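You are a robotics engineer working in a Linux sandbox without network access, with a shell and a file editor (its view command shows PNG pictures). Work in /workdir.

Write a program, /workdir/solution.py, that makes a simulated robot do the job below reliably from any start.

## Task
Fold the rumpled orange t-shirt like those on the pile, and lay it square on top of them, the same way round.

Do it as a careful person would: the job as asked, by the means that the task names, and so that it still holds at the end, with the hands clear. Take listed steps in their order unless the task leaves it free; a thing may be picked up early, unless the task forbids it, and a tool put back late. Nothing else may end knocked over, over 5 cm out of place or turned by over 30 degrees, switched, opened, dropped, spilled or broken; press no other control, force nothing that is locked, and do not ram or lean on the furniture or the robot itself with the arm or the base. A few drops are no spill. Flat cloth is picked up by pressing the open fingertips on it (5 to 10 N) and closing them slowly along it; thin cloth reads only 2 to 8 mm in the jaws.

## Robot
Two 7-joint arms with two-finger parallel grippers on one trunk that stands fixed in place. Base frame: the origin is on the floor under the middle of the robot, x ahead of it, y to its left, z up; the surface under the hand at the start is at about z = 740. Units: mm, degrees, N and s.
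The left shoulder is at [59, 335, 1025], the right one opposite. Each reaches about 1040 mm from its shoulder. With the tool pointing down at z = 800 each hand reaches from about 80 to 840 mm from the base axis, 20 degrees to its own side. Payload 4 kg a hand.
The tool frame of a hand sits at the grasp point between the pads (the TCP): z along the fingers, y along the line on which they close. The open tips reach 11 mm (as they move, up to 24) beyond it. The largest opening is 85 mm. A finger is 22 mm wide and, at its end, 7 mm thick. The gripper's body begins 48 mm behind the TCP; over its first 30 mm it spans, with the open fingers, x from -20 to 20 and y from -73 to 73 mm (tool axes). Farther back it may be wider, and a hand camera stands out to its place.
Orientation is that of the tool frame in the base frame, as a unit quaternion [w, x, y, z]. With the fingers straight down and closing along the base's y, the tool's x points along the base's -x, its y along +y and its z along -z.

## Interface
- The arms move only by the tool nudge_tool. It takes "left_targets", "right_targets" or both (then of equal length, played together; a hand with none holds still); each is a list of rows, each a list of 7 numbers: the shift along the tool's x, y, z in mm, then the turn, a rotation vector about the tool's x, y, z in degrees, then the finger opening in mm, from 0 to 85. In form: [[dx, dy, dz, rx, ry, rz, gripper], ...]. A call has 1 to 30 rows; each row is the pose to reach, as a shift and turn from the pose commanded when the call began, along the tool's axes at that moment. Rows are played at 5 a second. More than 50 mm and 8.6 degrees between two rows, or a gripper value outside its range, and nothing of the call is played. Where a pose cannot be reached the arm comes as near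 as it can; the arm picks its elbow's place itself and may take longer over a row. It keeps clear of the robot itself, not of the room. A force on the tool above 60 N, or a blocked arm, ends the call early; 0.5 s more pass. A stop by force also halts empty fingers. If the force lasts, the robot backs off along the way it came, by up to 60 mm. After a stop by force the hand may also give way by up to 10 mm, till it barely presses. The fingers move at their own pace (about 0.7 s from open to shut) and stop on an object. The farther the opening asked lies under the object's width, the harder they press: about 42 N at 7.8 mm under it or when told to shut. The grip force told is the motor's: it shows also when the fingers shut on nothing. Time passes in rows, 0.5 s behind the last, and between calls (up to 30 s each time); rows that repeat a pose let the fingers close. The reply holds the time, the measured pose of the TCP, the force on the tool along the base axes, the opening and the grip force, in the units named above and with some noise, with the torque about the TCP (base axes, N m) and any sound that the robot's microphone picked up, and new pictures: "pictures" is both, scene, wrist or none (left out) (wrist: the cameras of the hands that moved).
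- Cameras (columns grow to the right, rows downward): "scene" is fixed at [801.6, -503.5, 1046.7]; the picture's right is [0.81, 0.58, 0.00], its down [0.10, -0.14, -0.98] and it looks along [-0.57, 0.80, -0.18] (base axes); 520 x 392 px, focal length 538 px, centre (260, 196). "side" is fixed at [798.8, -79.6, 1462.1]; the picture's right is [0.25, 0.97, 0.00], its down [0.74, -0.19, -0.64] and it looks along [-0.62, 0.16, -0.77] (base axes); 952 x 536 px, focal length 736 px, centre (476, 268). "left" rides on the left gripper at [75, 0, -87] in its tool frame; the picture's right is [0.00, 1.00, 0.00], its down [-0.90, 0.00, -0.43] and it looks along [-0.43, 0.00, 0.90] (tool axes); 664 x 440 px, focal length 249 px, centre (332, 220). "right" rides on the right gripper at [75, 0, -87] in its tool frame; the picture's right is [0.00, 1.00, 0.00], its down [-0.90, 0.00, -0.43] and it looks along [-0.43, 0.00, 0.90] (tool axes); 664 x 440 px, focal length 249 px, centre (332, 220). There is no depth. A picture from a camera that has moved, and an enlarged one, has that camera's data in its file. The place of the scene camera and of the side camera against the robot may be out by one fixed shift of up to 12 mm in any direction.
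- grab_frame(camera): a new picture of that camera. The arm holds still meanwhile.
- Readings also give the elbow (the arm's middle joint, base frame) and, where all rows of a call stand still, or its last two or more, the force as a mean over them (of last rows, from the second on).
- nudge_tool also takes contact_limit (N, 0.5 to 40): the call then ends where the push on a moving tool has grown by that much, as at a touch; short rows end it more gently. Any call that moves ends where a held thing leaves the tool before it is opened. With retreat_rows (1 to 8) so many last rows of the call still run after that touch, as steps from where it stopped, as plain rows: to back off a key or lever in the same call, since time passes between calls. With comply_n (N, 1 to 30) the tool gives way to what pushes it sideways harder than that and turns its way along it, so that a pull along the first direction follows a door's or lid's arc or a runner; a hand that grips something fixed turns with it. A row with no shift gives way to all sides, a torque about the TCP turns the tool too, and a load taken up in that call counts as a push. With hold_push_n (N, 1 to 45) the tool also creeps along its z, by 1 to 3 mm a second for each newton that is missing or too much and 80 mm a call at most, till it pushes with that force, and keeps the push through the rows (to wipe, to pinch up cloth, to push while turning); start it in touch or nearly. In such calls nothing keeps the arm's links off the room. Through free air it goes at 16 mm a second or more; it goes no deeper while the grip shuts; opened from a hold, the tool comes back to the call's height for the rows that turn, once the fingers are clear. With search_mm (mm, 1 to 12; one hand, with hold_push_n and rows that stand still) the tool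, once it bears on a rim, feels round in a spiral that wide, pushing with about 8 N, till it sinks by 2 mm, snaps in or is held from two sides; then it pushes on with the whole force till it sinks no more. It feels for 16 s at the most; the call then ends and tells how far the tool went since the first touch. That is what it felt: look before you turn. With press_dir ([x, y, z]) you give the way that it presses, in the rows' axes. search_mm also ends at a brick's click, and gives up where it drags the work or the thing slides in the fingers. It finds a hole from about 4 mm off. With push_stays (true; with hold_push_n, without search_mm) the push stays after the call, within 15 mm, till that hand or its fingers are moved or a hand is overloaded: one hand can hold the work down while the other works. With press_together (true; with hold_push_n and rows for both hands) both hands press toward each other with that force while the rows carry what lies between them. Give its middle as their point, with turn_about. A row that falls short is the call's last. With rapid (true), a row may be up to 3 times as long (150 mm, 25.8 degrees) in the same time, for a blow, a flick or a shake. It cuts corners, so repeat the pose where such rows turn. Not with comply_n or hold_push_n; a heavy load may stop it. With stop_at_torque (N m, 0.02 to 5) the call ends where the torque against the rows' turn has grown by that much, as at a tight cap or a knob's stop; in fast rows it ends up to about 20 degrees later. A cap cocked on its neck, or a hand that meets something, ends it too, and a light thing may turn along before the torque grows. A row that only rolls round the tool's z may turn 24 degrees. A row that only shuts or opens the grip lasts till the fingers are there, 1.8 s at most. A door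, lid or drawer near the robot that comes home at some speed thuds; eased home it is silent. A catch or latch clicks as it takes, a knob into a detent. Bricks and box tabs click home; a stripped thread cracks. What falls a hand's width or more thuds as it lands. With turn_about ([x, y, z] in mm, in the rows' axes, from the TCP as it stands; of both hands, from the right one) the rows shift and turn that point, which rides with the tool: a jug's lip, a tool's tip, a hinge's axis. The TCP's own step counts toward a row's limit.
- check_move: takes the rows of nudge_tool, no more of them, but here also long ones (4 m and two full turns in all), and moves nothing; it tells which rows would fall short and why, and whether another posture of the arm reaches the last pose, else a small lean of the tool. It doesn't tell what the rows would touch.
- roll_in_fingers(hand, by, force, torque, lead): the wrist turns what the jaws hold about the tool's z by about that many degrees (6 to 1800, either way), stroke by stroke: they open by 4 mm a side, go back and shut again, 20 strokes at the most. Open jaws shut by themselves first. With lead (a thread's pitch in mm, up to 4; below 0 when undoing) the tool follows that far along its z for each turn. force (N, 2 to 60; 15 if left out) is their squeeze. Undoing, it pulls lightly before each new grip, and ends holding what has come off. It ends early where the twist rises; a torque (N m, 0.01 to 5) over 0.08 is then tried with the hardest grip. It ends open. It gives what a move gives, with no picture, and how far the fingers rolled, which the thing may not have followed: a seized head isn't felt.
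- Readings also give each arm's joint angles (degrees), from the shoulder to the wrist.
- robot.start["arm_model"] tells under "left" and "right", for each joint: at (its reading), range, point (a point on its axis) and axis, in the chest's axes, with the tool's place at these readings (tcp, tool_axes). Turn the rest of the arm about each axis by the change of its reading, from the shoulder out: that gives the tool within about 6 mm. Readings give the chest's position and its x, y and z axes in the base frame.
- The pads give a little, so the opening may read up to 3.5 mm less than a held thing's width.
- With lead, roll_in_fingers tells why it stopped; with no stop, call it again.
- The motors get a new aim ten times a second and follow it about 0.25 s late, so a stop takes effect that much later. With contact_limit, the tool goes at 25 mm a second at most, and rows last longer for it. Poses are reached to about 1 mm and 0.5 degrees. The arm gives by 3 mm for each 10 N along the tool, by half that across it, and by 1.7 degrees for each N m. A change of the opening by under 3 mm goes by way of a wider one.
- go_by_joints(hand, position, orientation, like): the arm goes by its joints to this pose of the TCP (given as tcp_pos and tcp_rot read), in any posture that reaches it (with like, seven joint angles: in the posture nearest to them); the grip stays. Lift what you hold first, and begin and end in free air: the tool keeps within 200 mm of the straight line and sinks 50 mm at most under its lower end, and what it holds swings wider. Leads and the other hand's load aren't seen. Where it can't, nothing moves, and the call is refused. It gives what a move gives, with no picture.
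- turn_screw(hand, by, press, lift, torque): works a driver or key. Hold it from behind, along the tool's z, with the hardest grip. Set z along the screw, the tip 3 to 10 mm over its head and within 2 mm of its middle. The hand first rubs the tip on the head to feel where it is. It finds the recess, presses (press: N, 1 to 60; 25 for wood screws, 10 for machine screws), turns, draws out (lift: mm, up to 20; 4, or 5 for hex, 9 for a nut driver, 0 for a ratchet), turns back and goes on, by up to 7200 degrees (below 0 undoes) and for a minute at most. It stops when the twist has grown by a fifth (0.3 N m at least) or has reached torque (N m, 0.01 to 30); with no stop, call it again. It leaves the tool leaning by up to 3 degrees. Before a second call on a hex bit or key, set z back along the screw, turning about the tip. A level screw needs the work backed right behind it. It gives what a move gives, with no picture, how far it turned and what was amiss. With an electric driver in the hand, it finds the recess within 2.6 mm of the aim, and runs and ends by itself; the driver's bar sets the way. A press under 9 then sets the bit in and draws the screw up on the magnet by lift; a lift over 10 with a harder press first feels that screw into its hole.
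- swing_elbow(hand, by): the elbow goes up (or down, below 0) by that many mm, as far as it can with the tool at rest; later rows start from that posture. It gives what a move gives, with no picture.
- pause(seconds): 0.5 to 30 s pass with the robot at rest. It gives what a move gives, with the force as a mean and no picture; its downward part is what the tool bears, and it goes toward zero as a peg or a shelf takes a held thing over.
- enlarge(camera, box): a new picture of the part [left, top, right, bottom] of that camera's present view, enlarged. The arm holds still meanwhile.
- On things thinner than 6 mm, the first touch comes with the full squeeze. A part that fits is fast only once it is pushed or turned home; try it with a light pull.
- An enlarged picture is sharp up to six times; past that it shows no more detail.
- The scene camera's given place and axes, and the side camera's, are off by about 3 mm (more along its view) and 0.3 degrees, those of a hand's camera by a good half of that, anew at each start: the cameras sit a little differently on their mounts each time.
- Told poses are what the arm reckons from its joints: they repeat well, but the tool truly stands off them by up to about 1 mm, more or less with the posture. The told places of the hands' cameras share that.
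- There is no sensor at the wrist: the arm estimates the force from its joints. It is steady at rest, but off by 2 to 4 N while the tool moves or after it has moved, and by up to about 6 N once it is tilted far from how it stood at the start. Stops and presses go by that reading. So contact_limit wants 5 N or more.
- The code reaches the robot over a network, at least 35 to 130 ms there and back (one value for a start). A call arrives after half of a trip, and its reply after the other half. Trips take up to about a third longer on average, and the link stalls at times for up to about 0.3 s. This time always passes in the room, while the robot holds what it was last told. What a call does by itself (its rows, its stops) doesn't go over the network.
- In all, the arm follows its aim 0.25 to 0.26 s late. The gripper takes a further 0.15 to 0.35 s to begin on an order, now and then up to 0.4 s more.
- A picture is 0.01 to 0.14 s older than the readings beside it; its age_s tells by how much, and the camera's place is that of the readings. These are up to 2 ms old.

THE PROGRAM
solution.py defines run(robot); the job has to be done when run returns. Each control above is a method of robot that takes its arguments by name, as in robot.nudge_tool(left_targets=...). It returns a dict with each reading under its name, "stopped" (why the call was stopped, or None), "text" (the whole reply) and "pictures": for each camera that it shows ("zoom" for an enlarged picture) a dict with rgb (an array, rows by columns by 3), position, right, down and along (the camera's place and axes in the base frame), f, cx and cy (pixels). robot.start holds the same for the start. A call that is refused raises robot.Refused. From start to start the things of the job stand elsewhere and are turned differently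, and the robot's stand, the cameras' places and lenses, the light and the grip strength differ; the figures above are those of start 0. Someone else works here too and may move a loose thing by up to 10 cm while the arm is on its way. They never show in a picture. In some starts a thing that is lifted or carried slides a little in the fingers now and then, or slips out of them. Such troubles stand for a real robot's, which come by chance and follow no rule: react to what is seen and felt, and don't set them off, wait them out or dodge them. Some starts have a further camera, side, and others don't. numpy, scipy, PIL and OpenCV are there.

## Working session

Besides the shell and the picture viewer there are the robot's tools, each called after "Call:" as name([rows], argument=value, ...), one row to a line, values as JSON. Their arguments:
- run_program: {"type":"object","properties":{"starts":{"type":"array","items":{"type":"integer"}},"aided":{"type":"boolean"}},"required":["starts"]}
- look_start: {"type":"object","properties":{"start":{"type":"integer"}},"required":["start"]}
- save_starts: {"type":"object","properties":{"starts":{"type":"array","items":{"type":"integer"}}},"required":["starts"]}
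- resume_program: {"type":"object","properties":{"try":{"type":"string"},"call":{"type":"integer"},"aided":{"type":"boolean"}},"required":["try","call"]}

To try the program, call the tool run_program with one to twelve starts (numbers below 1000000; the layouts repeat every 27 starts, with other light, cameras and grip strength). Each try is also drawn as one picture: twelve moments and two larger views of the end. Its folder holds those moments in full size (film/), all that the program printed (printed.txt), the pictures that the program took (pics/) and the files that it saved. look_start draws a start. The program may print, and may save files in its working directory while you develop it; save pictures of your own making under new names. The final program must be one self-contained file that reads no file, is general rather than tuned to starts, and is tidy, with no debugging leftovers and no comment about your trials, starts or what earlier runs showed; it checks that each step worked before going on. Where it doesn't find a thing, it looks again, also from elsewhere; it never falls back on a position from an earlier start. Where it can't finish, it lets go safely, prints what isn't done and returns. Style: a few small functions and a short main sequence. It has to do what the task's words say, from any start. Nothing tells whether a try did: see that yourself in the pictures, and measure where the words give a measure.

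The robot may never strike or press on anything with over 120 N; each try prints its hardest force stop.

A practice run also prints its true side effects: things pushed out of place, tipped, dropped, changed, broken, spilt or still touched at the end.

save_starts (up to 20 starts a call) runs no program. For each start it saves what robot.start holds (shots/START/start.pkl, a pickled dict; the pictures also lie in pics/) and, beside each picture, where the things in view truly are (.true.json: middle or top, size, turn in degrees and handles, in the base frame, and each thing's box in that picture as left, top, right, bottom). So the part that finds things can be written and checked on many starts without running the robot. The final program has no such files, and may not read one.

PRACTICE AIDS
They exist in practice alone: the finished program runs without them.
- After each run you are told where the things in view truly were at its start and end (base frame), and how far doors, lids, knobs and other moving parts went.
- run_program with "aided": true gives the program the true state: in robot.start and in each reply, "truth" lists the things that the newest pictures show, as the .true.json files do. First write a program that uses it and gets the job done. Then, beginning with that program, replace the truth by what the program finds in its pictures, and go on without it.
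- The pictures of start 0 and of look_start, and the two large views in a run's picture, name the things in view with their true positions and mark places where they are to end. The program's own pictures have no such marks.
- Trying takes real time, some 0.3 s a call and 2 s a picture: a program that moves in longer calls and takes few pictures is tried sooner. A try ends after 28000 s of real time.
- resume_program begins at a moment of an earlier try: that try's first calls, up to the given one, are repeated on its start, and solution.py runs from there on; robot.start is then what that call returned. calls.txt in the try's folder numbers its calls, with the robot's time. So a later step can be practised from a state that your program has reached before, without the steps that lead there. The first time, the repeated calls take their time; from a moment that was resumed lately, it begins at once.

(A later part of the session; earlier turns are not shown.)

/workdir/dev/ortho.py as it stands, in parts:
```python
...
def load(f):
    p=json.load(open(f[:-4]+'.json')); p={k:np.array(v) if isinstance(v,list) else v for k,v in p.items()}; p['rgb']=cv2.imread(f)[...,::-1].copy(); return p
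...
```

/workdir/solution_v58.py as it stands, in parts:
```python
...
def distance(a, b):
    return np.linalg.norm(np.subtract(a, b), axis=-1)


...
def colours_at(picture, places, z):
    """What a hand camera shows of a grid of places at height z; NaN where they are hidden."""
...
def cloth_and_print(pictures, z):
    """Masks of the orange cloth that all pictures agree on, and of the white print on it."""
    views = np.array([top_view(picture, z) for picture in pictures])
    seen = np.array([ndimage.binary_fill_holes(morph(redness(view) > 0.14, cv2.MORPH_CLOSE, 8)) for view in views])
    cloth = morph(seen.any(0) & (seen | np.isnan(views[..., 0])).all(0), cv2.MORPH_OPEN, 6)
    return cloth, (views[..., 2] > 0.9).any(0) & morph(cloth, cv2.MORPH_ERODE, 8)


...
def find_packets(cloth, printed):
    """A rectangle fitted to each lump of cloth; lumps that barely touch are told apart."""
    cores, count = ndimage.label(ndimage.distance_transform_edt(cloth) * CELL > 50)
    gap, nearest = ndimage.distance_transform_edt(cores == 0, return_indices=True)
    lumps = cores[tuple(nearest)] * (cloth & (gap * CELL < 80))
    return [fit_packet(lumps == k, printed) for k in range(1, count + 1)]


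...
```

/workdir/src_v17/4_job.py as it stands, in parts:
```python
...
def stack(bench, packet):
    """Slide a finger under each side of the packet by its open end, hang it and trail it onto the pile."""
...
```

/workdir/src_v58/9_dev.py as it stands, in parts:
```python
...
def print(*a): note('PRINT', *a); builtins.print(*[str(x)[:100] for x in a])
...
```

Call:
run_program(starts=[219,220,221,222,223,224,225,226,227,228,229,230])

```text
start 219: the program ran to its end; ended at 340 s after 151 calls; force stops 0; side effects: none; picture: runs/059_start219/film.png
truly, at the start (base frame, mm): orange t-shirt middle [444.0, 299.0, 764.0], its own corners (two of the hem, then the upper outer ends) [[379.0, 273.0, 741.0], [404.0, 282.0, 742.0], [486.0, 261.0, 741.0], [346.0, 388.0, 741.0]], the middle of its top edge [478.0, 357.0, 742.0], 20% lying open; green plug middle [521.0, -141.0, 746.0], turned -90.0 degrees; folded orange t-shirt middle [541.0, 629.0, 771.0], turned -103.0 degrees; folded orange t-shirt middle [550.0, 626.0, 750.0], turned -106.0 degrees
truly, at the end (base frame, mm): orange t-shirt middle [536.0, 632.0, 793.0], its own corners (two of the hem, then the upper outer ends) [[663.0, 651.0, 791.0], [636.0, 558.0, 798.0], [520.0, 635.0, 787.0], [549.0, 674.0, 786.0]], the middle of its top edge [642.0, 623.0, 788.0], 29% lying open; folded orange t-shirt middle [541.0, 629.0, 771.0], turned -103.0 degrees
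truly, parts that move: brown mailer right inner wall turns from 90 (shut) to 0 (open) degrees: 0 at the start, 0 to 0 on the way, 0 at the end; brown mailer right wall top turns from 90 (shut) to 0 (open) degrees: 0 at the start, 0 to 0 on the way, 0 at the end; brown mailer right back ear turns from 90 (shut) to 0 (open) degrees: 0 at the start, 0 to 0 on the way, 0 at the end; brown mailer right lid wing turns from 90 (shut) to 0 (open) degrees: 0 at the start, 0 to 0 on the way, 0 at the end; brown mailer right outer wall turns from 90 (shut) to 0 (open) degrees: -0 at the start, -0 to -0 on the way, -0 at the end

start 220: the program ran to its end; ended at 336 s after 138 calls; force stops 0; side effects: none; picture: runs/059_start220/film.png
truly, at the start (base frame, mm): orange t-shirt middle [557.0, -25.0, 764.0], its own corners (two of the hem, then the upper outer ends) [[489.0, -37.0, 741.0], [514.0, -33.0, 742.0], [591.0, -71.0, 741.0], [481.0, 83.0, 741.0]], the middle of its top edge [603.0, 25.0, 742.0], 21% lying open; folded orange t-shirt middle [576.0, 413.0, 771.0], turned -105.0 degrees; folded orange t-shirt middle [586.0, 413.0, 750.0], turned -108.0 degrees; green plug middle [621.0, -441.0, 746.0], turned -90.0 degrees
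truly, at the end (base frame, mm): orange t-shirt middle [567.0, 420.0, 793.0], its own corners (two of the hem, then the upper outer ends) [[698.0, 414.0, 800.0], [667.0, 338.0, 791.0], [547.0, 449.0, 798.0], [544.0, 453.0, 786.0]], the middle of its top edge [670.0, 390.0, 789.0], 29% lying open; folded orange t-shirt middle [576.0, 413.0, 771.0], turned -105.0 degrees; folded orange t-shirt middle [586.0, 413.0, 750.0], turned -108.0 degrees
truly, parts that move: brown mailer right inner wall turns from 90 (shut) to 0 (open) degrees: 0 at the start, 0 to 0 on the way, 0 at the end; brown mailer right wall top turns from 90 (shut) to 0 (open) degrees: 0 at the start, 0 to 0 on the way, 0 at the end; brown mailer right outer wall turns from 90 (shut) to 0 (open) degrees: -0 at the start, -0 to -0 on the way, -0 at the end; brown mailer right back ear turns from 90 (shut) to 0 (open) degrees: 0 at the start, 0 to 0 on the way, 0 at the end; brown mailer right lid wing turns from 90 (shut) to 0 (open) degrees: 0 at the start, 0 to 0 on the way, 0 at the end; brown mailer right front ear turns from 90 (shut) to 0 (open) degrees: -0 at the start, -0 to -0 on the way, -0 at the end; brown mailer back wall turns from 90 (shut) to 0 (open) degrees: -0 at the start, -0 to -0 on the way, -0 at the end; brown mailer lid turns from 90 (shut) to 0 (open) degrees: -0 at the start, -0 to -0 on the way, -0 at the end

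start 221: the program ran to its end; ended at 663 s after 285 calls; force stops 0; side effects: none; picture: runs/059_start221/film.png
truly, at the start (base frame, mm): orange t-shirt middle [446.0, 75.0, 764.0], its own corners (two of the hem, then the upper outer ends) [[380.0, 54.0, 741.0], [405.0, 61.0, 742.0], [485.0, 36.0, 741.0], [354.0, 171.0, 741.0]], the middle of its top edge [483.0, 132.0, 742.0], 21% lying open; folded orange t-shirt middle [377.0, 320.0, 771.0], turned -90.0 degrees; folded orange t-shirt middle [386.0, 324.0, 750.0], turned -92.0 degrees; green plug middle [471.0, -441.0, 746.0], turned -90.0 degrees
truly, at the end (base frame, mm): orange t-shirt middle [360.0, 323.0, 796.0], its own corners (two of the hem, then the upper outer ends) [[508.0, 338.0, 793.0], [493.0, 285.0, 799.0], [321.0, 307.0, 787.0], [306.0, 332.0, 789.0]], the middle of its top edge [457.0, 340.0, 799.0], 27% lying open; folded orange t-shirt middle [377.0, 320.0, 771.0], turned -90.0 degrees; folded orange t-shirt middle [386.0, 324.0, 750.0], turned -92.0 degrees
truly, parts that move: brown mailer right inner wall turns from 90 (shut) to 0 (open) degrees: 0 at the start, 0 to 0 on the way, 0 at the end; brown mailer right wall top turns from 90 (shut) to 0 (open) degrees: 0 at the start, 0 to 0 on the way, 0 at the end; brown mailer right outer wall turns from 90 (shut) to 0 (open) degrees: -0 at the start, -0 to -0 on the way, -0 at the end; brown mailer right back ear turns from 90 (shut) to 0 (open) degrees: 0 at the start, 0 to 0 on the way, 0 at the end; brown mailer right front ear turns from 90 (shut) to 0 (open) degrees: -0 at the start, -0 to -0 on the way, -0 at the end; brown mailer right lid wing turns from 90 (shut) to 0 (open) degrees: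 0 at the start, 0 to 0 on the way, 0 at the end; brown mailer back wall turns from 90 (shut) to 0 (open) degrees: -0 at the start, -0 to -0 on the way, -0 at the end; brown mailer lid turns from 90 (shut) to 0 (open) degrees: -0 at the start, -0 to -0 on the way, -0 at the end
Setback: the folded shirt is not like those on the pile

start 222: the program ran to its end; ended at 313 s after 138 calls; force stops 0; side effects: none; picture: runs/059_start222/film.png
truly, at the start (base frame, mm): orange t-shirt middle [603.0, -45.0, 764.0], its own corners (two of the hem, then the upper outer ends) [[534.0, -42.0, 741.0], [560.0, -44.0, 742.0], [627.0, -96.0, 741.0], [551.0, 77.0, 741.0]], the middle of its top edge [658.0, -5.0, 742.0], 21% lying open; green plug middle [621.0, -441.0, 746.0], turned -90.0 degrees
truly, at the end (base frame, mm): orange t-shirt middle [665.0, 406.0, 794.0], its own corners (two of the hem, then the upper outer ends) [[798.0, 430.0, 792.0], [770.0, 338.0, 795.0], [653.0, 432.0, 797.0], [643.0, 448.0, 786.0]], the middle of its top edge [767.0, 397.0, 791.0], 28% lying open; folded orange t-shirt middle [666.0, 405.0, 771.0], turned -96.0 degrees; folded orange t-shirt middle [675.0, 403.0, 750.0], turned -99.0 degrees
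truly, parts that move: brown mailer right inner wall turns from 90 (shut) to 0 (open) degrees: 0 at the start, 0 to 0 on the way, 0 at the end; brown mailer right wall top turns from 90 (shut) to 0 (open) degrees: 0 at the start, 0 to 0 on the way, 0 at the end; brown mailer right back ear turns from 90 (shut) to 0 (open) degrees: 0 at the start, 0 to 0 on the way, 0 at the end; brown mailer right lid wing turns from 90 (shut) to 0 (open) degrees: 0 at the start, 0 to 0 on the way, 0 at the end; brown mailer right outer wall turns from 90 (shut) to 0 (open) degrees: -0 at the start, -0 to -0 on the way, -0 at the end; brown mailer right front ear turns from 90 (shut) to 0 (open) degrees: -0 at the start, -0 to -0 on the way, -0 at the end; brown mailer lid turns from 90 (shut) to 0 (open) degrees: -0 at the start, -0 to -0 on the way, -0 at the end; brown mailer back wall turns from 90 (shut) to 0 (open) degrees: -0 at the start, -0 to -0 on the way, -0 at the end

start 223: the program ran to its end; ended at 321 s after 138 calls; force stops 0; side effects: none; picture: runs/059_start223/film.png
truly, at the start (base frame, mm): orange t-shirt middle [559.0, 86.0, 764.0], its own corners (two of the hem, then the upper outer ends) [[491.0, 72.0, 741.0], [517.0, 76.0, 742.0], [594.0, 42.0, 741.0], [479.0, 192.0, 741.0]], the middle of its top edge [603.0, 137.0, 742.0], 21% lying open; folded orange t-shirt middle [462.0, 475.0, 771.0], turned -90.0 degrees; folded orange t-shirt middle [471.0, 479.0, 750.0], turned -92.0 degrees; green plug middle [571.0, -391.0, 746.0], turned -90.0 degrees
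truly, at the end (base frame, mm): orange t-shirt middle [450.0, 479.0, 793.0], its own corners (two of the hem, then the upper outer ends) [[590.0, 507.0, 799.0], [569.0, 432.0, 791.0], [418.0, 492.0, 799.0], [421.0, 509.0, 790.0]], the middle of its top edge [551.0, 485.0, 788.0], 29% lying open; folded orange t-shirt middle [462.0, 475.0, 771.0], turned -90.0 degrees; folded orange t-shirt middle [471.0, 479.0, 750.0], turned -92.0 degrees
truly, parts that move: brown mailer right inner wall turns from 90 (shut) to 0 (open) degrees: 0 at the start, 0 to 0 on the way, 0 at the end; brown mailer right wall top turns from 90 (shut) to 0 (open) degrees: 0 at the start, 0 to 0 on the way, 0 at the end; brown mailer right outer wall turns from 90 (shut) to 0 (open) degrees: -0 at the start, -0 to -0 on the way, -0 at the end; brown mailer right back ear turns from 90 (shut) to 0 (open) degrees: 0 at the start, 0 to 0 on the way, 0 at the end; brown mailer right front ear turns from 90 (shut) to 0 (open) degrees: -0 at the start, -0 to -0 on the way, -0 at the end; brown mailer right lid wing turns from 90 (shut) to 0 (open) degrees: 0 at the start, 0 to 0 on the way, 0 at the end; brown mailer back wall turns from 90 (shut) to 0 (open) degrees: -0 at the start, -0 to -0 on the way, -0 at the end; brown mailer front wall turns from 90 (shut) to 0 (open) degrees: 0 at the start, 0 to 0 on the way, 0 at the end

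start 224: the program ran to its end; ended at 317 s after 139 calls; force stops 0; side effects: none; picture: runs/059_start224/film.png
truly, at the start (base frame, mm): orange t-shirt middle [551.0, -149.0, 764.0], its own corners (two of the hem, then the upper outer ends) [[490.0, -181.0, 741.0], [513.0, -170.0, 742.0], [597.0, -182.0, 741.0], [445.0, -70.0, 741.0]], the middle of its top edge [579.0, -87.0, 742.0], 21% lying open; folded orange t-shirt middle [529.0, 209.0, 771.0], turned -64.0 degrees; folded orange t-shirt middle [536.0, 217.0, 750.0], turned -67.0 degrees; green plug middle [571.0, -591.0, 746.0], turned -90.0 degrees
truly, at the end (base frame, mm): orange t-shirt middle [507.0, 202.0, 792.0], its own corners (two of the hem, then the upper outer ends) [[613.0, 297.0, 787.0], [653.0, 211.0, 795.0], [468.0, 218.0, 803.0], [450.0, 201.0, 786.0]], the middle of its top edge [598.0, 244.0, 798.0], 30% lying open; folded orange t-shirt middle [528.0, 209.0, 771.0], turned -64.0 degrees; folded orange t-shirt middle [536.0, 217.0, 750.0], turned -67.0 degrees
truly, parts that move: brown mailer right inner wall turns from 90 (shut) to 0 (open) degrees: 0 at the start, 0 to 0 on the way, 0 at the end; brown mailer right wall top turns from 90 (shut) to 0 (open) degrees: 0 at the start, 0 to 0 on the way, 0 at the end; brown mailer right outer wall turns from 90 (shut) to 0 (open) degrees: -0 at the start, -0 to -0 on the way, -0 at the end; brown mailer right back ear turns from 90 (shut) to 0 (open) degrees: 0 at the start, 0 to 0 on the way, 0 at the end; brown mailer right lid wing turns from 90 (shut) to 0 (open) degrees: 0 at the start, 0 to 0 on the way, 0 at the end; brown mailer right front ear turns from 90 (shut) to 0 (open) degrees: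 -0 at the start, -0 to -0 on the way, -0 at the end; brown mailer back wall turns from 90 (shut) to 0 (open) degrees: -0 at the start, -0 to -0 on the way, -0 at the end; brown mailer lid turns from 90 (shut) to 0 (open) degrees: -0 at the start, -0 to -0 on the way, -0 at the end

start 225: the program ran to its end; ended at 320 s after 138 calls; force stops 0; side effects: none; picture: runs/059_start225/film.png
truly, at the start (base frame, mm): orange t-shirt middle [566.0, 96.0, 764.0], its own corners (two of the hem, then the upper outer ends) [[500.0, 77.0, 741.0], [525.0, 83.0, 742.0], [605.0, 55.0, 741.0], [478.0, 195.0, 741.0]], the middle of its top edge [606.0, 151.0, 742.0], 20% lying open; folded orange t-shirt middle [489.0, 441.0, 771.0], turned -79.0 degrees; folded orange t-shirt middle [501.0, 454.0, 750.0], turned -82.0 degrees; green plug middle [571.0, -391.0, 746.0], turned -90.0 degrees
truly, at the end (base frame, mm): orange t-shirt middle [478.0, 447.0, 794.0], its own corners (two of the hem, then the upper outer ends) [[593.0, 501.0, 791.0], [608.0, 441.0, 788.0], [439.0, 445.0, 792.0], [444.0, 458.0, 788.0]], the middle of its top edge [589.0, 468.0, 789.0], 26% lying open; folded orange t-shirt middle [490.0, 441.0, 771.0], turned -79.0 degrees
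truly, parts that move: brown mailer right inner wall turns from 90 (shut) to 0 (open) degrees: 0 at the start, 0 to 0 on the way, 0 at the end; brown mailer right wall top turns from 90 (shut) to 0 (open) degrees: 0 at the start, 0 to 0 on the way, 0 at the end; brown mailer right outer wall turns from 90 (shut) to 0 (open) degrees: -0 at the start, -0 to -0 on the way, -0 at the end; brown mailer right back ear turns from 90 (shut) to 0 (open) degrees: 0 at the start, 0 to 0 on the way, 0 at the end; brown mailer right front ear turns from 90 (shut) to 0 (open) degrees: -0 at the start, -0 to -0 on the way, -0 at the end; brown mailer right lid wing turns from 90 (shut) to 0 (open) degrees: 0 at the start, 0 to 0 on the way, 0 at the end; brown mailer back wall turns from 90 (shut) to 0 (open) degrees: -0 at the start, -0 to -0 on the way, -0 at the end; brown mailer lid turns from 90 (shut) to 0 (open) degrees: -0 at the start, -0 to -0 on the way, -0 at the end

start 226: the program ran to its end; ended at 309 s after 138 calls; force stops 0; side effects: none; picture: runs/059_start226/film.png
truly, at the start (base frame, mm): orange t-shirt middle [537.0, 46.0, 764.0], its own corners (two of the hem, then the upper outer ends) [[468.0, 37.0, 741.0], [494.0, 39.0, 742.0], [568.0, -1.0, 741.0], [466.0, 157.0, 741.0]], the middle of its top edge [585.0, 93.0, 742.0], 21% lying open; folded orange t-shirt middle [569.0, 448.0, 771.0], turned -91.0 degrees; green plug middle [621.0, -441.0, 746.0], turned -90.0 degrees; folded orange t-shirt middle [578.0, 450.0, 750.0], turned -93.0 degrees
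truly, at the end (base frame, mm): orange t-shirt middle [563.0, 451.0, 792.0], its own corners (two of the hem, then the upper outer ends) [[688.0, 482.0, 797.0], [683.0, 404.0, 791.0], [537.0, 420.0, 790.0], [524.0, 489.0, 794.0]], the middle of its top edge [669.0, 453.0, 788.0], 27% lying open
truly, parts that move: brown mailer right inner wall turns from 90 (shut) to 0 (open) degrees: 0 at the start, 0 to 0 on the way, 0 at the end; brown mailer right wall top turns from 90 (shut) to 0 (open) degrees: 0 at the start, 0 to 0 on the way, 0 at the end; brown mailer right outer wall turns from 90 (shut) to 0 (open) degrees: -0 at the start, -0 to -0 on the way, -0 at the end; brown mailer right back ear turns from 90 (shut) to 0 (open) degrees: 0 at the start, 0 to 0 on the way, 0 at the end; brown mailer right lid wing turns from 90 (shut) to 0 (open) degrees: 0 at the start, 0 to 0 on the way, 0 at the end; brown mailer right front ear turns from 90 (shut) to 0 (open) degrees: -0 at the start, -0 to -0 on the way, -0 at the end; brown mailer back wall turns from 90 (shut) to 0 (open) degrees: -0 at the start, -0 to -0 on the way, -0 at the end; brown mailer lid turns from 90 (shut) to 0 (open) degrees: -0 at the start, -0 to -0 on the way, -0 at the end

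start 227: the program ran to its end; ended at 338 s after 149 calls; force stops 0; side effects: none; picture: runs/059_start227/film.png
truly, at the start (base frame, mm): orange t-shirt middle [362.0, 130.0, 764.0], its own corners (two of the hem, then the upper outer ends) [[295.0, 148.0, 741.0], [320.0, 140.0, 742.0], [374.0, 75.0, 741.0], [338.0, 260.0, 741.0]], the middle of its top edge [424.0, 157.0, 742.0], 21% lying open; folded orange t-shirt middle [388.0, 510.0, 771.0], turned -85.0 degrees; folded orange t-shirt middle [400.0, 518.0, 750.0], turned -88.0 degrees; green plug middle [471.0, -341.0, 746.0], turned -90.0 degrees
truly, at the end (base frame, mm): orange t-shirt middle [375.0, 517.0, 793.0], its own corners (two of the hem, then the upper outer ends) [[498.0, 548.0, 806.0], [502.0, 470.0, 797.0], [343.0, 466.0, 788.0], [337.0, 565.0, 790.0]], the middle of its top edge [478.0, 540.0, 797.0], 28% lying open; folded orange t-shirt middle [388.0, 510.0, 771.0], turned -85.0 degrees; folded orange t-shirt middle [400.0, 518.0, 750.0], turned -88.0 degrees
truly, parts that move: brown mailer right inner wall turns from 90 (shut) to 0 (open) degrees: 0 at the start, 0 to 0 on the way, 0 at the end; brown mailer right wall top turns from 90 (shut) to 0 (open) degrees: 0 at the start, 0 to 0 on the way, 0 at the end; brown mailer right outer wall turns from 90 (shut) to 0 (open) degrees: -0 at the start, -0 to -0 on the way, -0 at the end; brown mailer right back ear turns from 90 (shut) to 0 (open) degrees: 0 at the start, 0 to 0 on the way, 0 at the end; brown mailer right front ear turns from 90 (shut) to 0 (open) degrees: -0 at the start, -0 to -0 on the way, -0 at the end; brown mailer right lid wing turns from 90 (shut) to 0 (open) degrees: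 0 at the start, 0 to 0 on the way, 0 at the end; brown mailer back wall turns from 90 (shut) to 0 (open) degrees: -0 at the start, -0 to -0 on the way, -0 at the end; brown mailer front wall turns from 90 (shut) to 0 (open) degrees: 0 at the start, 0 to 0 on the way, 0 at the end

start 228: the program ran to its end; ended at 315 s after 138 calls; force stops 0; side effects: none; picture: runs/059_start228/film.png
truly, at the start (base frame, mm): orange t-shirt middle [581.0, -13.0, 764.0], its own corners (two of the hem, then the upper outer ends) [[513.0, -25.0, 741.0], [539.0, -22.0, 742.0], [615.0, -58.0, 741.0], [504.0, 94.0, 741.0]], the middle of its top edge [626.0, 37.0, 742.0], 21% lying open; folded orange t-shirt middle [567.0, 310.0, 771.0], turned -117.0 degrees; folded orange t-shirt middle [577.0, 314.0, 750.0], turned -119.0 degrees; green plug middle [621.0, -441.0, 746.0], turned -90.0 degrees
truly, at the end (base frame, mm): orange t-shirt middle [551.0, 320.0, 794.0], its own corners (two of the hem, then the upper outer ends) [[653.0, 319.0, 791.0], [645.0, 222.0, 793.0], [510.0, 313.0, 787.0], [525.0, 372.0, 786.0]], the middle of its top edge [649.0, 275.0, 790.0], 27% lying open; folded orange t-shirt middle [567.0, 310.0, 771.0], turned -117.0 degrees; folded orange t-shirt middle [577.0, 314.0, 750.0], turned -119.0 degrees
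truly, parts that move: brown mailer right inner wall turns from 90 (shut) to 0 (open) degrees: 0 at the start, 0 to 0 on the way, 0 at the end; brown mailer right wall top turns from 90 (shut) to 0 (open) degrees: 0 at the start, 0 to 0 on the way, 0 at the end; brown mailer right outer wall turns from 90 (shut) to 0 (open) degrees: -0 at the start, -0 to -0 on the way, -0 at the end; brown mailer right back ear turns from 90 (shut) to 0 (open) degrees: 0 at the start, 0 to 0 on the way, 0 at the end; brown mailer right lid wing turns from 90 (shut) to 0 (open) degrees: 0 at the start, 0 to 0 on the way, 0 at the end; brown mailer right front ear turns from 90 (shut) to 0 (open) degrees: -0 at the start, -0 to -0 on the way, -0 at the end

start 229: the program ran to its end; ended at 305 s after 138 calls; force stops 0; side effects: none; picture: runs/059_start229/film.png
truly, at the start (base frame, mm): orange t-shirt middle [481.0, -15.0, 764.0], its own corners (two of the hem, then the upper outer ends) [[415.0, -35.0, 741.0], [439.0, -29.0, 742.0], [520.0, -55.0, 741.0], [390.0, 82.0, 741.0]], the middle of its top edge [519.0, 41.0, 742.0], 20% lying open; green plug middle [521.0, -441.0, 746.0], turned -90.0 degrees; folded orange t-shirt middle [395.0, 428.0, 771.0], turned -90.0 degrees; folded orange t-shirt middle [404.0, 431.0, 750.0], turned -93.0 degrees
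truly, at the end (base frame, mm): orange t-shirt middle [386.0, 431.0, 793.0], its own corners (two of the hem, then the upper outer ends) [[514.0, 465.0, 798.0], [512.0, 379.0, 795.0], [347.0, 423.0, 786.0], [344.0, 459.0, 794.0]], the middle of its top edge [492.0, 442.0, 787.0], 28% lying open; folded orange t-shirt middle [395.0, 428.0, 771.0], turned -90.0 degrees; folded orange t-shirt middle [404.0, 431.0, 750.0], turned -93.0 degrees
truly, parts that move: brown mailer right inner wall turns from 90 (shut) to 0 (open) degrees: 0 at the start, 0 to 0 on the way, 0 at the end; brown mailer right wall top turns from 90 (shut) to 0 (open) degrees: 0 at the start, 0 to 0 on the way, 0 at the end; brown mailer right outer wall turns from 90 (shut) to 0 (open) degrees: -0 at the start, -0 to -0 on the way, -0 at the end; brown mailer right front ear turns from 90 (shut) to 0 (open) degrees: -0 at the start, -0 to -0 on the way, -0 at the end; brown mailer right back ear turns from 90 (shut) to 0 (open) degrees: 0 at the start, 0 to 0 on the way, 0 at the end; brown mailer right lid wing turns from 90 (shut) to 0 (open) degrees: 0 at the start, 0 to 0 on the way, 0 at the end; brown mailer front wall turns from 90 (shut) to 0 (open) degrees: 0 at the start, 0 to 0 on the way, 0 at the end; brown mailer back wall turns from 90 (shut) to 0 (open) degrees: -0 at the start, -0 to -0 on the way, -0 at the end

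start 230: the program ran to its end; ended at 324 s after 140 calls; force stops 0; side effects: none; picture: runs/059_start230/film.png
truly, at the start (base frame, mm): orange t-shirt middle [549.0, -193.0, 764.0], its own corners (two of the hem, then the upper outer ends) [[480.0, -191.0, 741.0], [506.0, -193.0, 742.0], [573.0, -244.0, 741.0], [496.0, -72.0, 741.0]], the middle of its top edge [604.0, -153.0, 742.0], 21% lying open; folded orange t-shirt middle [506.0, 69.0, 771.0], turned -95.0 degrees; green plug middle [571.0, -691.0, 746.0], turned -90.0 degrees; folded orange t-shirt middle [515.0, 68.0, 750.0], turned -97.0 degrees
truly, at the end (base frame, mm): orange t-shirt middle [494.0, 75.0, 794.0], its own corners (two of the hem, then the upper outer ends) [[627.0, 78.0, 798.0], [597.0, 20.0, 791.0], [467.0, 95.0, 809.0], [437.0, 104.0, 793.0]], the middle of its top edge [603.0, 71.0, 792.0], 26% lying open; folded orange t-shirt middle [506.0, 69.0, 771.0], turned -95.0 degrees; folded orange t-shirt middle [515.0, 68.0, 750.0], turned -97.0 degrees
truly, parts that move: brown mailer right inner wall turns from 90 (shut) to 0 (open) degrees: 0 at the start, 0 to 0 on the way, 0 at the end; brown mailer right wall top turns from 90 (shut) to 0 (open) degrees: 0 at the start, 0 to 0 on the way, 0 at the end; brown mailer right outer wall turns from 90 (shut) to 0 (open) degrees: -0 at the start, -0 to -0 on the way, -0 at the end; brown mailer right back ear turns from 90 (shut) to 0 (open) degrees: 0 at the start, 0 to 0 on the way, 0 at the end; brown mailer right front ear turns from 90 (shut) to 0 (open) degrees: -0 at the start, -0 to -0 on the way, -0 at the end; brown mailer right lid wing turns from 90 (shut) to 0 (open) degrees: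 0 at the start, 0 to 0 on the way, 0 at the end; brown mailer back wall turns from 90 (shut) to 0 (open) degrees: -0 at the start, -0 to -0 on the way, -0 at the end; brown mailer lid turns from 90 (shut) to 0 (open) degrees: -0 at the start, -0 to -0 on the way, -0 at the end
```

```bash
cd /workdir && cat dev/judge.py && python3 dev/judge.py 059
```

```text
# last views of unaided runs: pile before, packet on the table, stack; with measures
import sys,glob,re; sys.path.insert(0,'dev')
from ortho import load
exec(open('solution_v54.py').read())
np.set_printoptions(precision=0,suppress=True)
def view(p,z,pk,others,name):
    G=np.stack(np.mgrid[145:-145:-1,135:-135:-1],-1)@pk.axes+pk.origin
    im=np.ascontiguousarray(np.nan_to_num(colours_at(p,G,z)).clip(0,255).astype('u1')[...,::-1]); im=cv2.convertScaleAbs(im,alpha=150/max(1,np.percentile(im[...,1],80)))
    if others: cv2.rectangle(im,(135-107,145-122),(135+107,145+122),(255,0,0),1)
    cv2.putText(im,name,(2,14),0,.5,(0,255,255),2); return im
rows=[]
for pat in sys.argv[1:]:
 for R in sorted(glob.glob(f'runs/{pat}_*'),key=lambda r:int(r.split('start')[1])):
  s=R.split('start')[1]; pics=[load(f) for f in sorted(glob.glob(R+'/pics/*.png'),key=lambda f:int(f.split('/')[-1].split('_')[0]))[-3:]]
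  try: pile,pk,st=[min(find_packets(*cloth_and_print([p],z)),key=lambda q:distance(q.origin,p['position'][:2])) for p,z in zip(pics,(775,752,795))]; sh=pile.local(st.emblem)-pk.local(pk.emblem)
  except Exception as e: print(s,'??',repr(e),open(R+'/printed.txt').read()); continue
  print(s,'packet',pk.size,'pile',pile.size,'overhang',abs(pile.local(st.origin))+(st.size-pile.size)/2,'turn %.1f full %.2f jut %.0f'%(wrapped(st.angle-pile.angle),st.fullness,st.jut),'shift',sh,open(R+'/printed.txt').read().strip().replace('\n',' | ')[:400])
  rows.append(np.hstack([view(pics[1],752,pk,0,s),view(pics[2],795,pile,1,'')]))
while len(rows)%3: rows.append(rows[0]*0)
cv2.imwrite('v/a.png',cv2.resize(np.vstack([np.hstack(rows[i:i+3]) for i in range(0,len(rows),3)]),None,fx=.85,fy=.85,interpolation=cv2.INTER_AREA))
219 packet [233. 229.] pile [228. 203.] overhang [ 2. 11.] turn 3.5 full 0.91 jut 4 shift [ 7. -4.] 
220 packet [241. 226.] pile [229. 204.] overhang [7. 9.] turn 1.2 full 0.92 jut 4 shift [ 4. -1.] 
221 packet [242. 206.] pile [229. 203.] overhang [9. 5.] turn -1.0 full 0.91 jut 5 shift [5. 2.] Setback: the folded shirt is not like those on the pile
222 packet [236. 215.] pile [230. 205.] overhang [10.  6.] turn 0.2 full 0.92 jut 3 shift [13. -1.] 
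223 packet [244. 222.] pile [229. 205.] overhang [ 9. 13.] turn -1.2 full 0.91 jut 4 shift [ 8. -0.] 
224 packet [244. 220.] pile [228. 204.] overhang [11. 12.] turn -0.1 full 0.92 jut 2 shift [-1.  0.] 
225 packet [235. 196.] pile [229. 205.] overhang [4. 7.] turn 1.2 full 0.92 jut 3 shift [-0.  7.] 
226 packet [236. 206.] pile [226. 202.] overhang [7. 4.] turn -0.4 full 0.95 jut 3 shift [1. 7.] 
227 packet [243. 212.] pile [231. 206.] overhang [ 8. 11.] turn -0.7 full 0.93 jut 1 shift [3. 4.] 
228 packet [235. 214.] pile [229. 204.] overhang [7. 4.] turn 1.0 full 0.90 jut 9 shift [-8.  2.] 
229 packet [238. 209.] pile [226. 202.] overhang [4. 6.] turn 2.1 full 0.95 jut 4 shift [4. 4.] 
230 packet [235. 204.] pile [228. 203.] overhang [4. 1.] turn -1.9 full 0.92 jut 4 shift [-3. -0.] 
```

View /workdir/v/a.png

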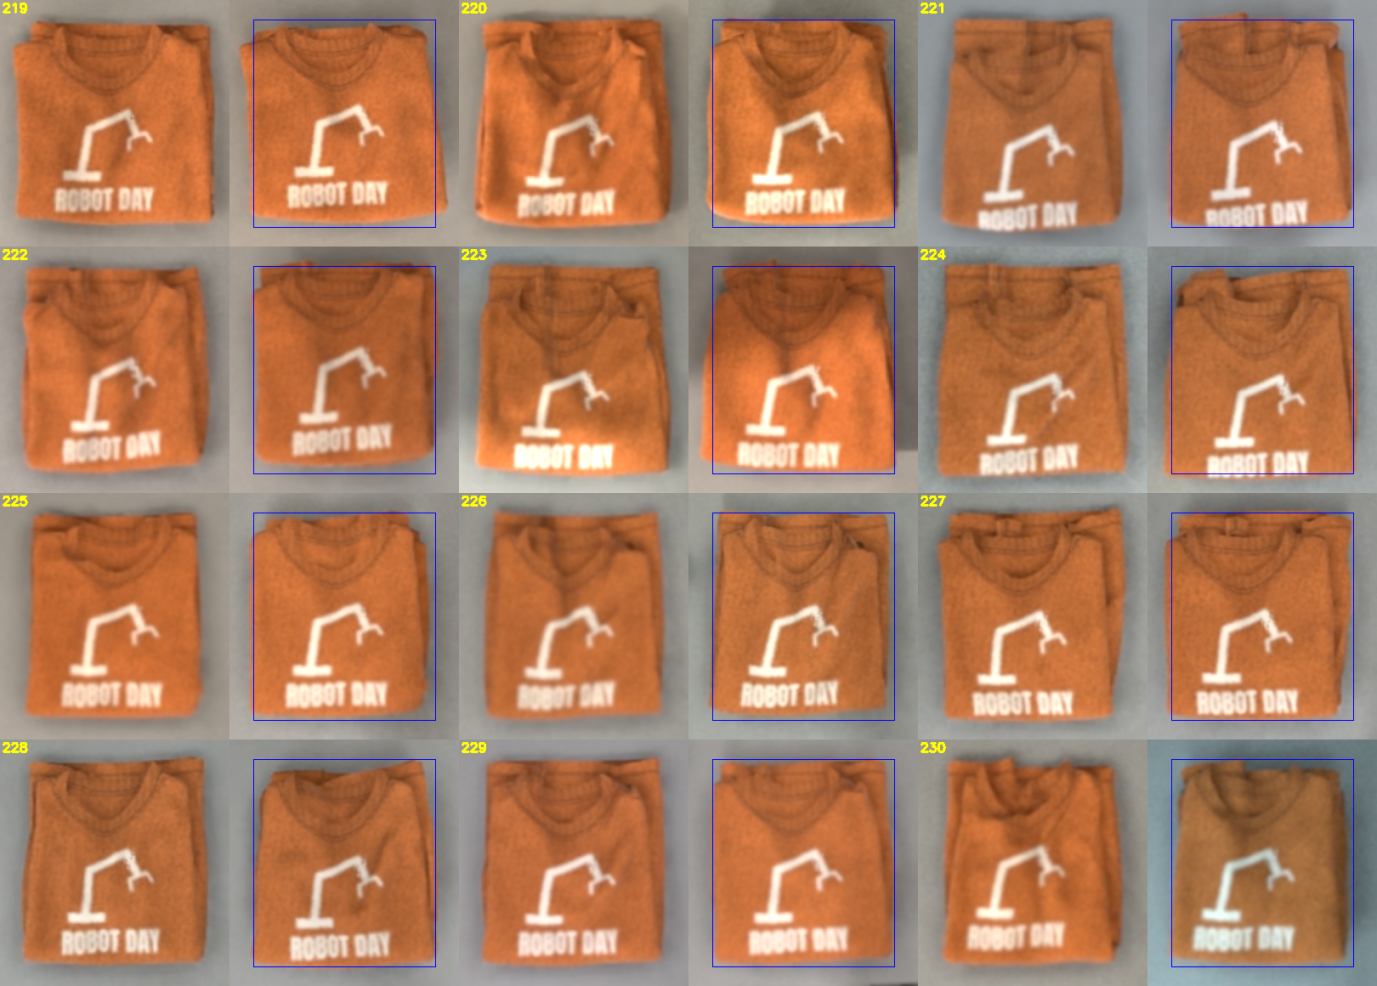

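```bash
cd /workdir && cat dev/ortho.py | head -20; cat > dev/rejpk.py <<'E'
# the single downward pictures of a run (pile / packet / stack), with measures
import sys,glob,re; sys.path.insert(0,'dev')
from ortho import load
exec(open('solution_v58.py').read())
np.set_printoptions(precision=0,suppress=True)
ims=[]
for R in sys.argv[1:]:
  fs=sorted(glob.glob(R+'/pics/*.png'),key=lambda f:int(f.split('/')[-1].split('_')[0]))
  row=[]
  for f in fs:
    if 'scene' in f or 'side' in f or '/000_' in f: continue
    p=load(f)
    if p['position'][2]>1300: continue
    for z in (752,):
      q=min(find_packets(*cloth_and_print([p],z)),key=lambda q:distance(q.origin,p['position'][:2]))
      print(f,p['position'],q.size,'full %.2f jut %.0f'%(q.fullness,q.jut))
      G=np.stack(np.mgrid[160:-160:-1,150:-150:-1],-1)@q.axes+q.origin
      row.append(np.ascontiguousarray(np.nan_to_num(colours_at(p,G,z)).clip(0,255).astype('u1')[...,::-1]))
  ims.append(np.hstack(row[:5]))
cv2.imwrite('v/b.png',np.vstack(ims))
E
python3 dev/rejpk.py runs/058_start208 runs/059_start221
```

```text
import numpy as np, cv2
def project(p, P):
    d=np.asarray(P,float)-np.asarray(p['position'])
    z=d@np.asarray(p['along'])
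    return np.stack([p['cx']+p['f']*(d@np.asarray(p['right']))/z, p['cy']+p['f']*(d@np.asarray(p['down']))/z],-1), z
def ortho(p, z=740, x=(100,1000), y=(-800,900), s=2.0):
    # image: up = +x, left = +y  (as seen from the robot)
    xs=np.arange(x[1],x[0],-s); ys=np.arange(y[1],y[0],-s)
    X,Y=np.meshgrid(xs,ys,indexing='ij')
    uv,d=project(p,np.stack([X,Y,np.full_like(X,z)],-1))
    uv[d<=0]=-10
    return cv2.remap(p['rgb'],uv[...,0].astype('f4')-.5,uv[...,1].astype('f4')-.5,cv2.INTER_LINEAR)
import json
def load(f):
    p=json.load(open(f[:-4]+'.json')); p={k:np.array(v) if isinstance(v,list) else v for k,v in p.items()}; p['rgb']=cv2.imread(f)[...,::-1].copy(); return p
def grid(im,x,y,s,step=50):
    im=im.copy()
    for X in range(int(np.ceil(x[0]/step))*step,int(x[1]),step):
        r=int((x[1]-X)/s); cv2.line(im,(0,r),(8,r),(255,255,0)); cv2.putText(im,str(X),(10,r+4),0,.35,(255,255,0))
        for Y in range(int(np.ceil(y[0]/step))*step,int(y[1]),step): cv2.circle(im,(int((y[1]-Y)/s),r),1,(0,255,255),-1)
runs/058_start208/pics/153_left.png [ 503.  227. 1263.] [238. 213.] full 0.92 jut 3
runs/058_start208/pics/155_right.png [ 689. -225. 1264.] [233. 234.] full 0.90 jut 8
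runs/058_start208/pics/313_left.png [ 503.  224. 1262.] [237. 212.] full 0.92 jut 3
runs/058_start208/pics/315_right.png [ 696. -226. 1263.] [232. 204.] full 0.93 jut 7
runs/058_start208/pics/341_left.png [ 504.  225. 1262.] [254. 231.] full 0.92 jut 3
runs/059_start221/pics/154_left.png [ 353.  321. 1262.] [240. 214.] full 0.93 jut 2
runs/059_start221/pics/156_right.png [ 614. -117. 1262.] [247. 190.] full 0.95 jut 4
runs/059_start221/pics/303_left.png [ 352.  321. 1263.] [240. 214.] full 0.93 jut 2
runs/059_start221/pics/305_right.png [ 623. -133. 1262.] [242. 206.] full 0.93 jut 3
runs/059_start221/pics/331_left.png [ 351.  316. 1263.] [264. 228.] full 0.91 jut 5
```

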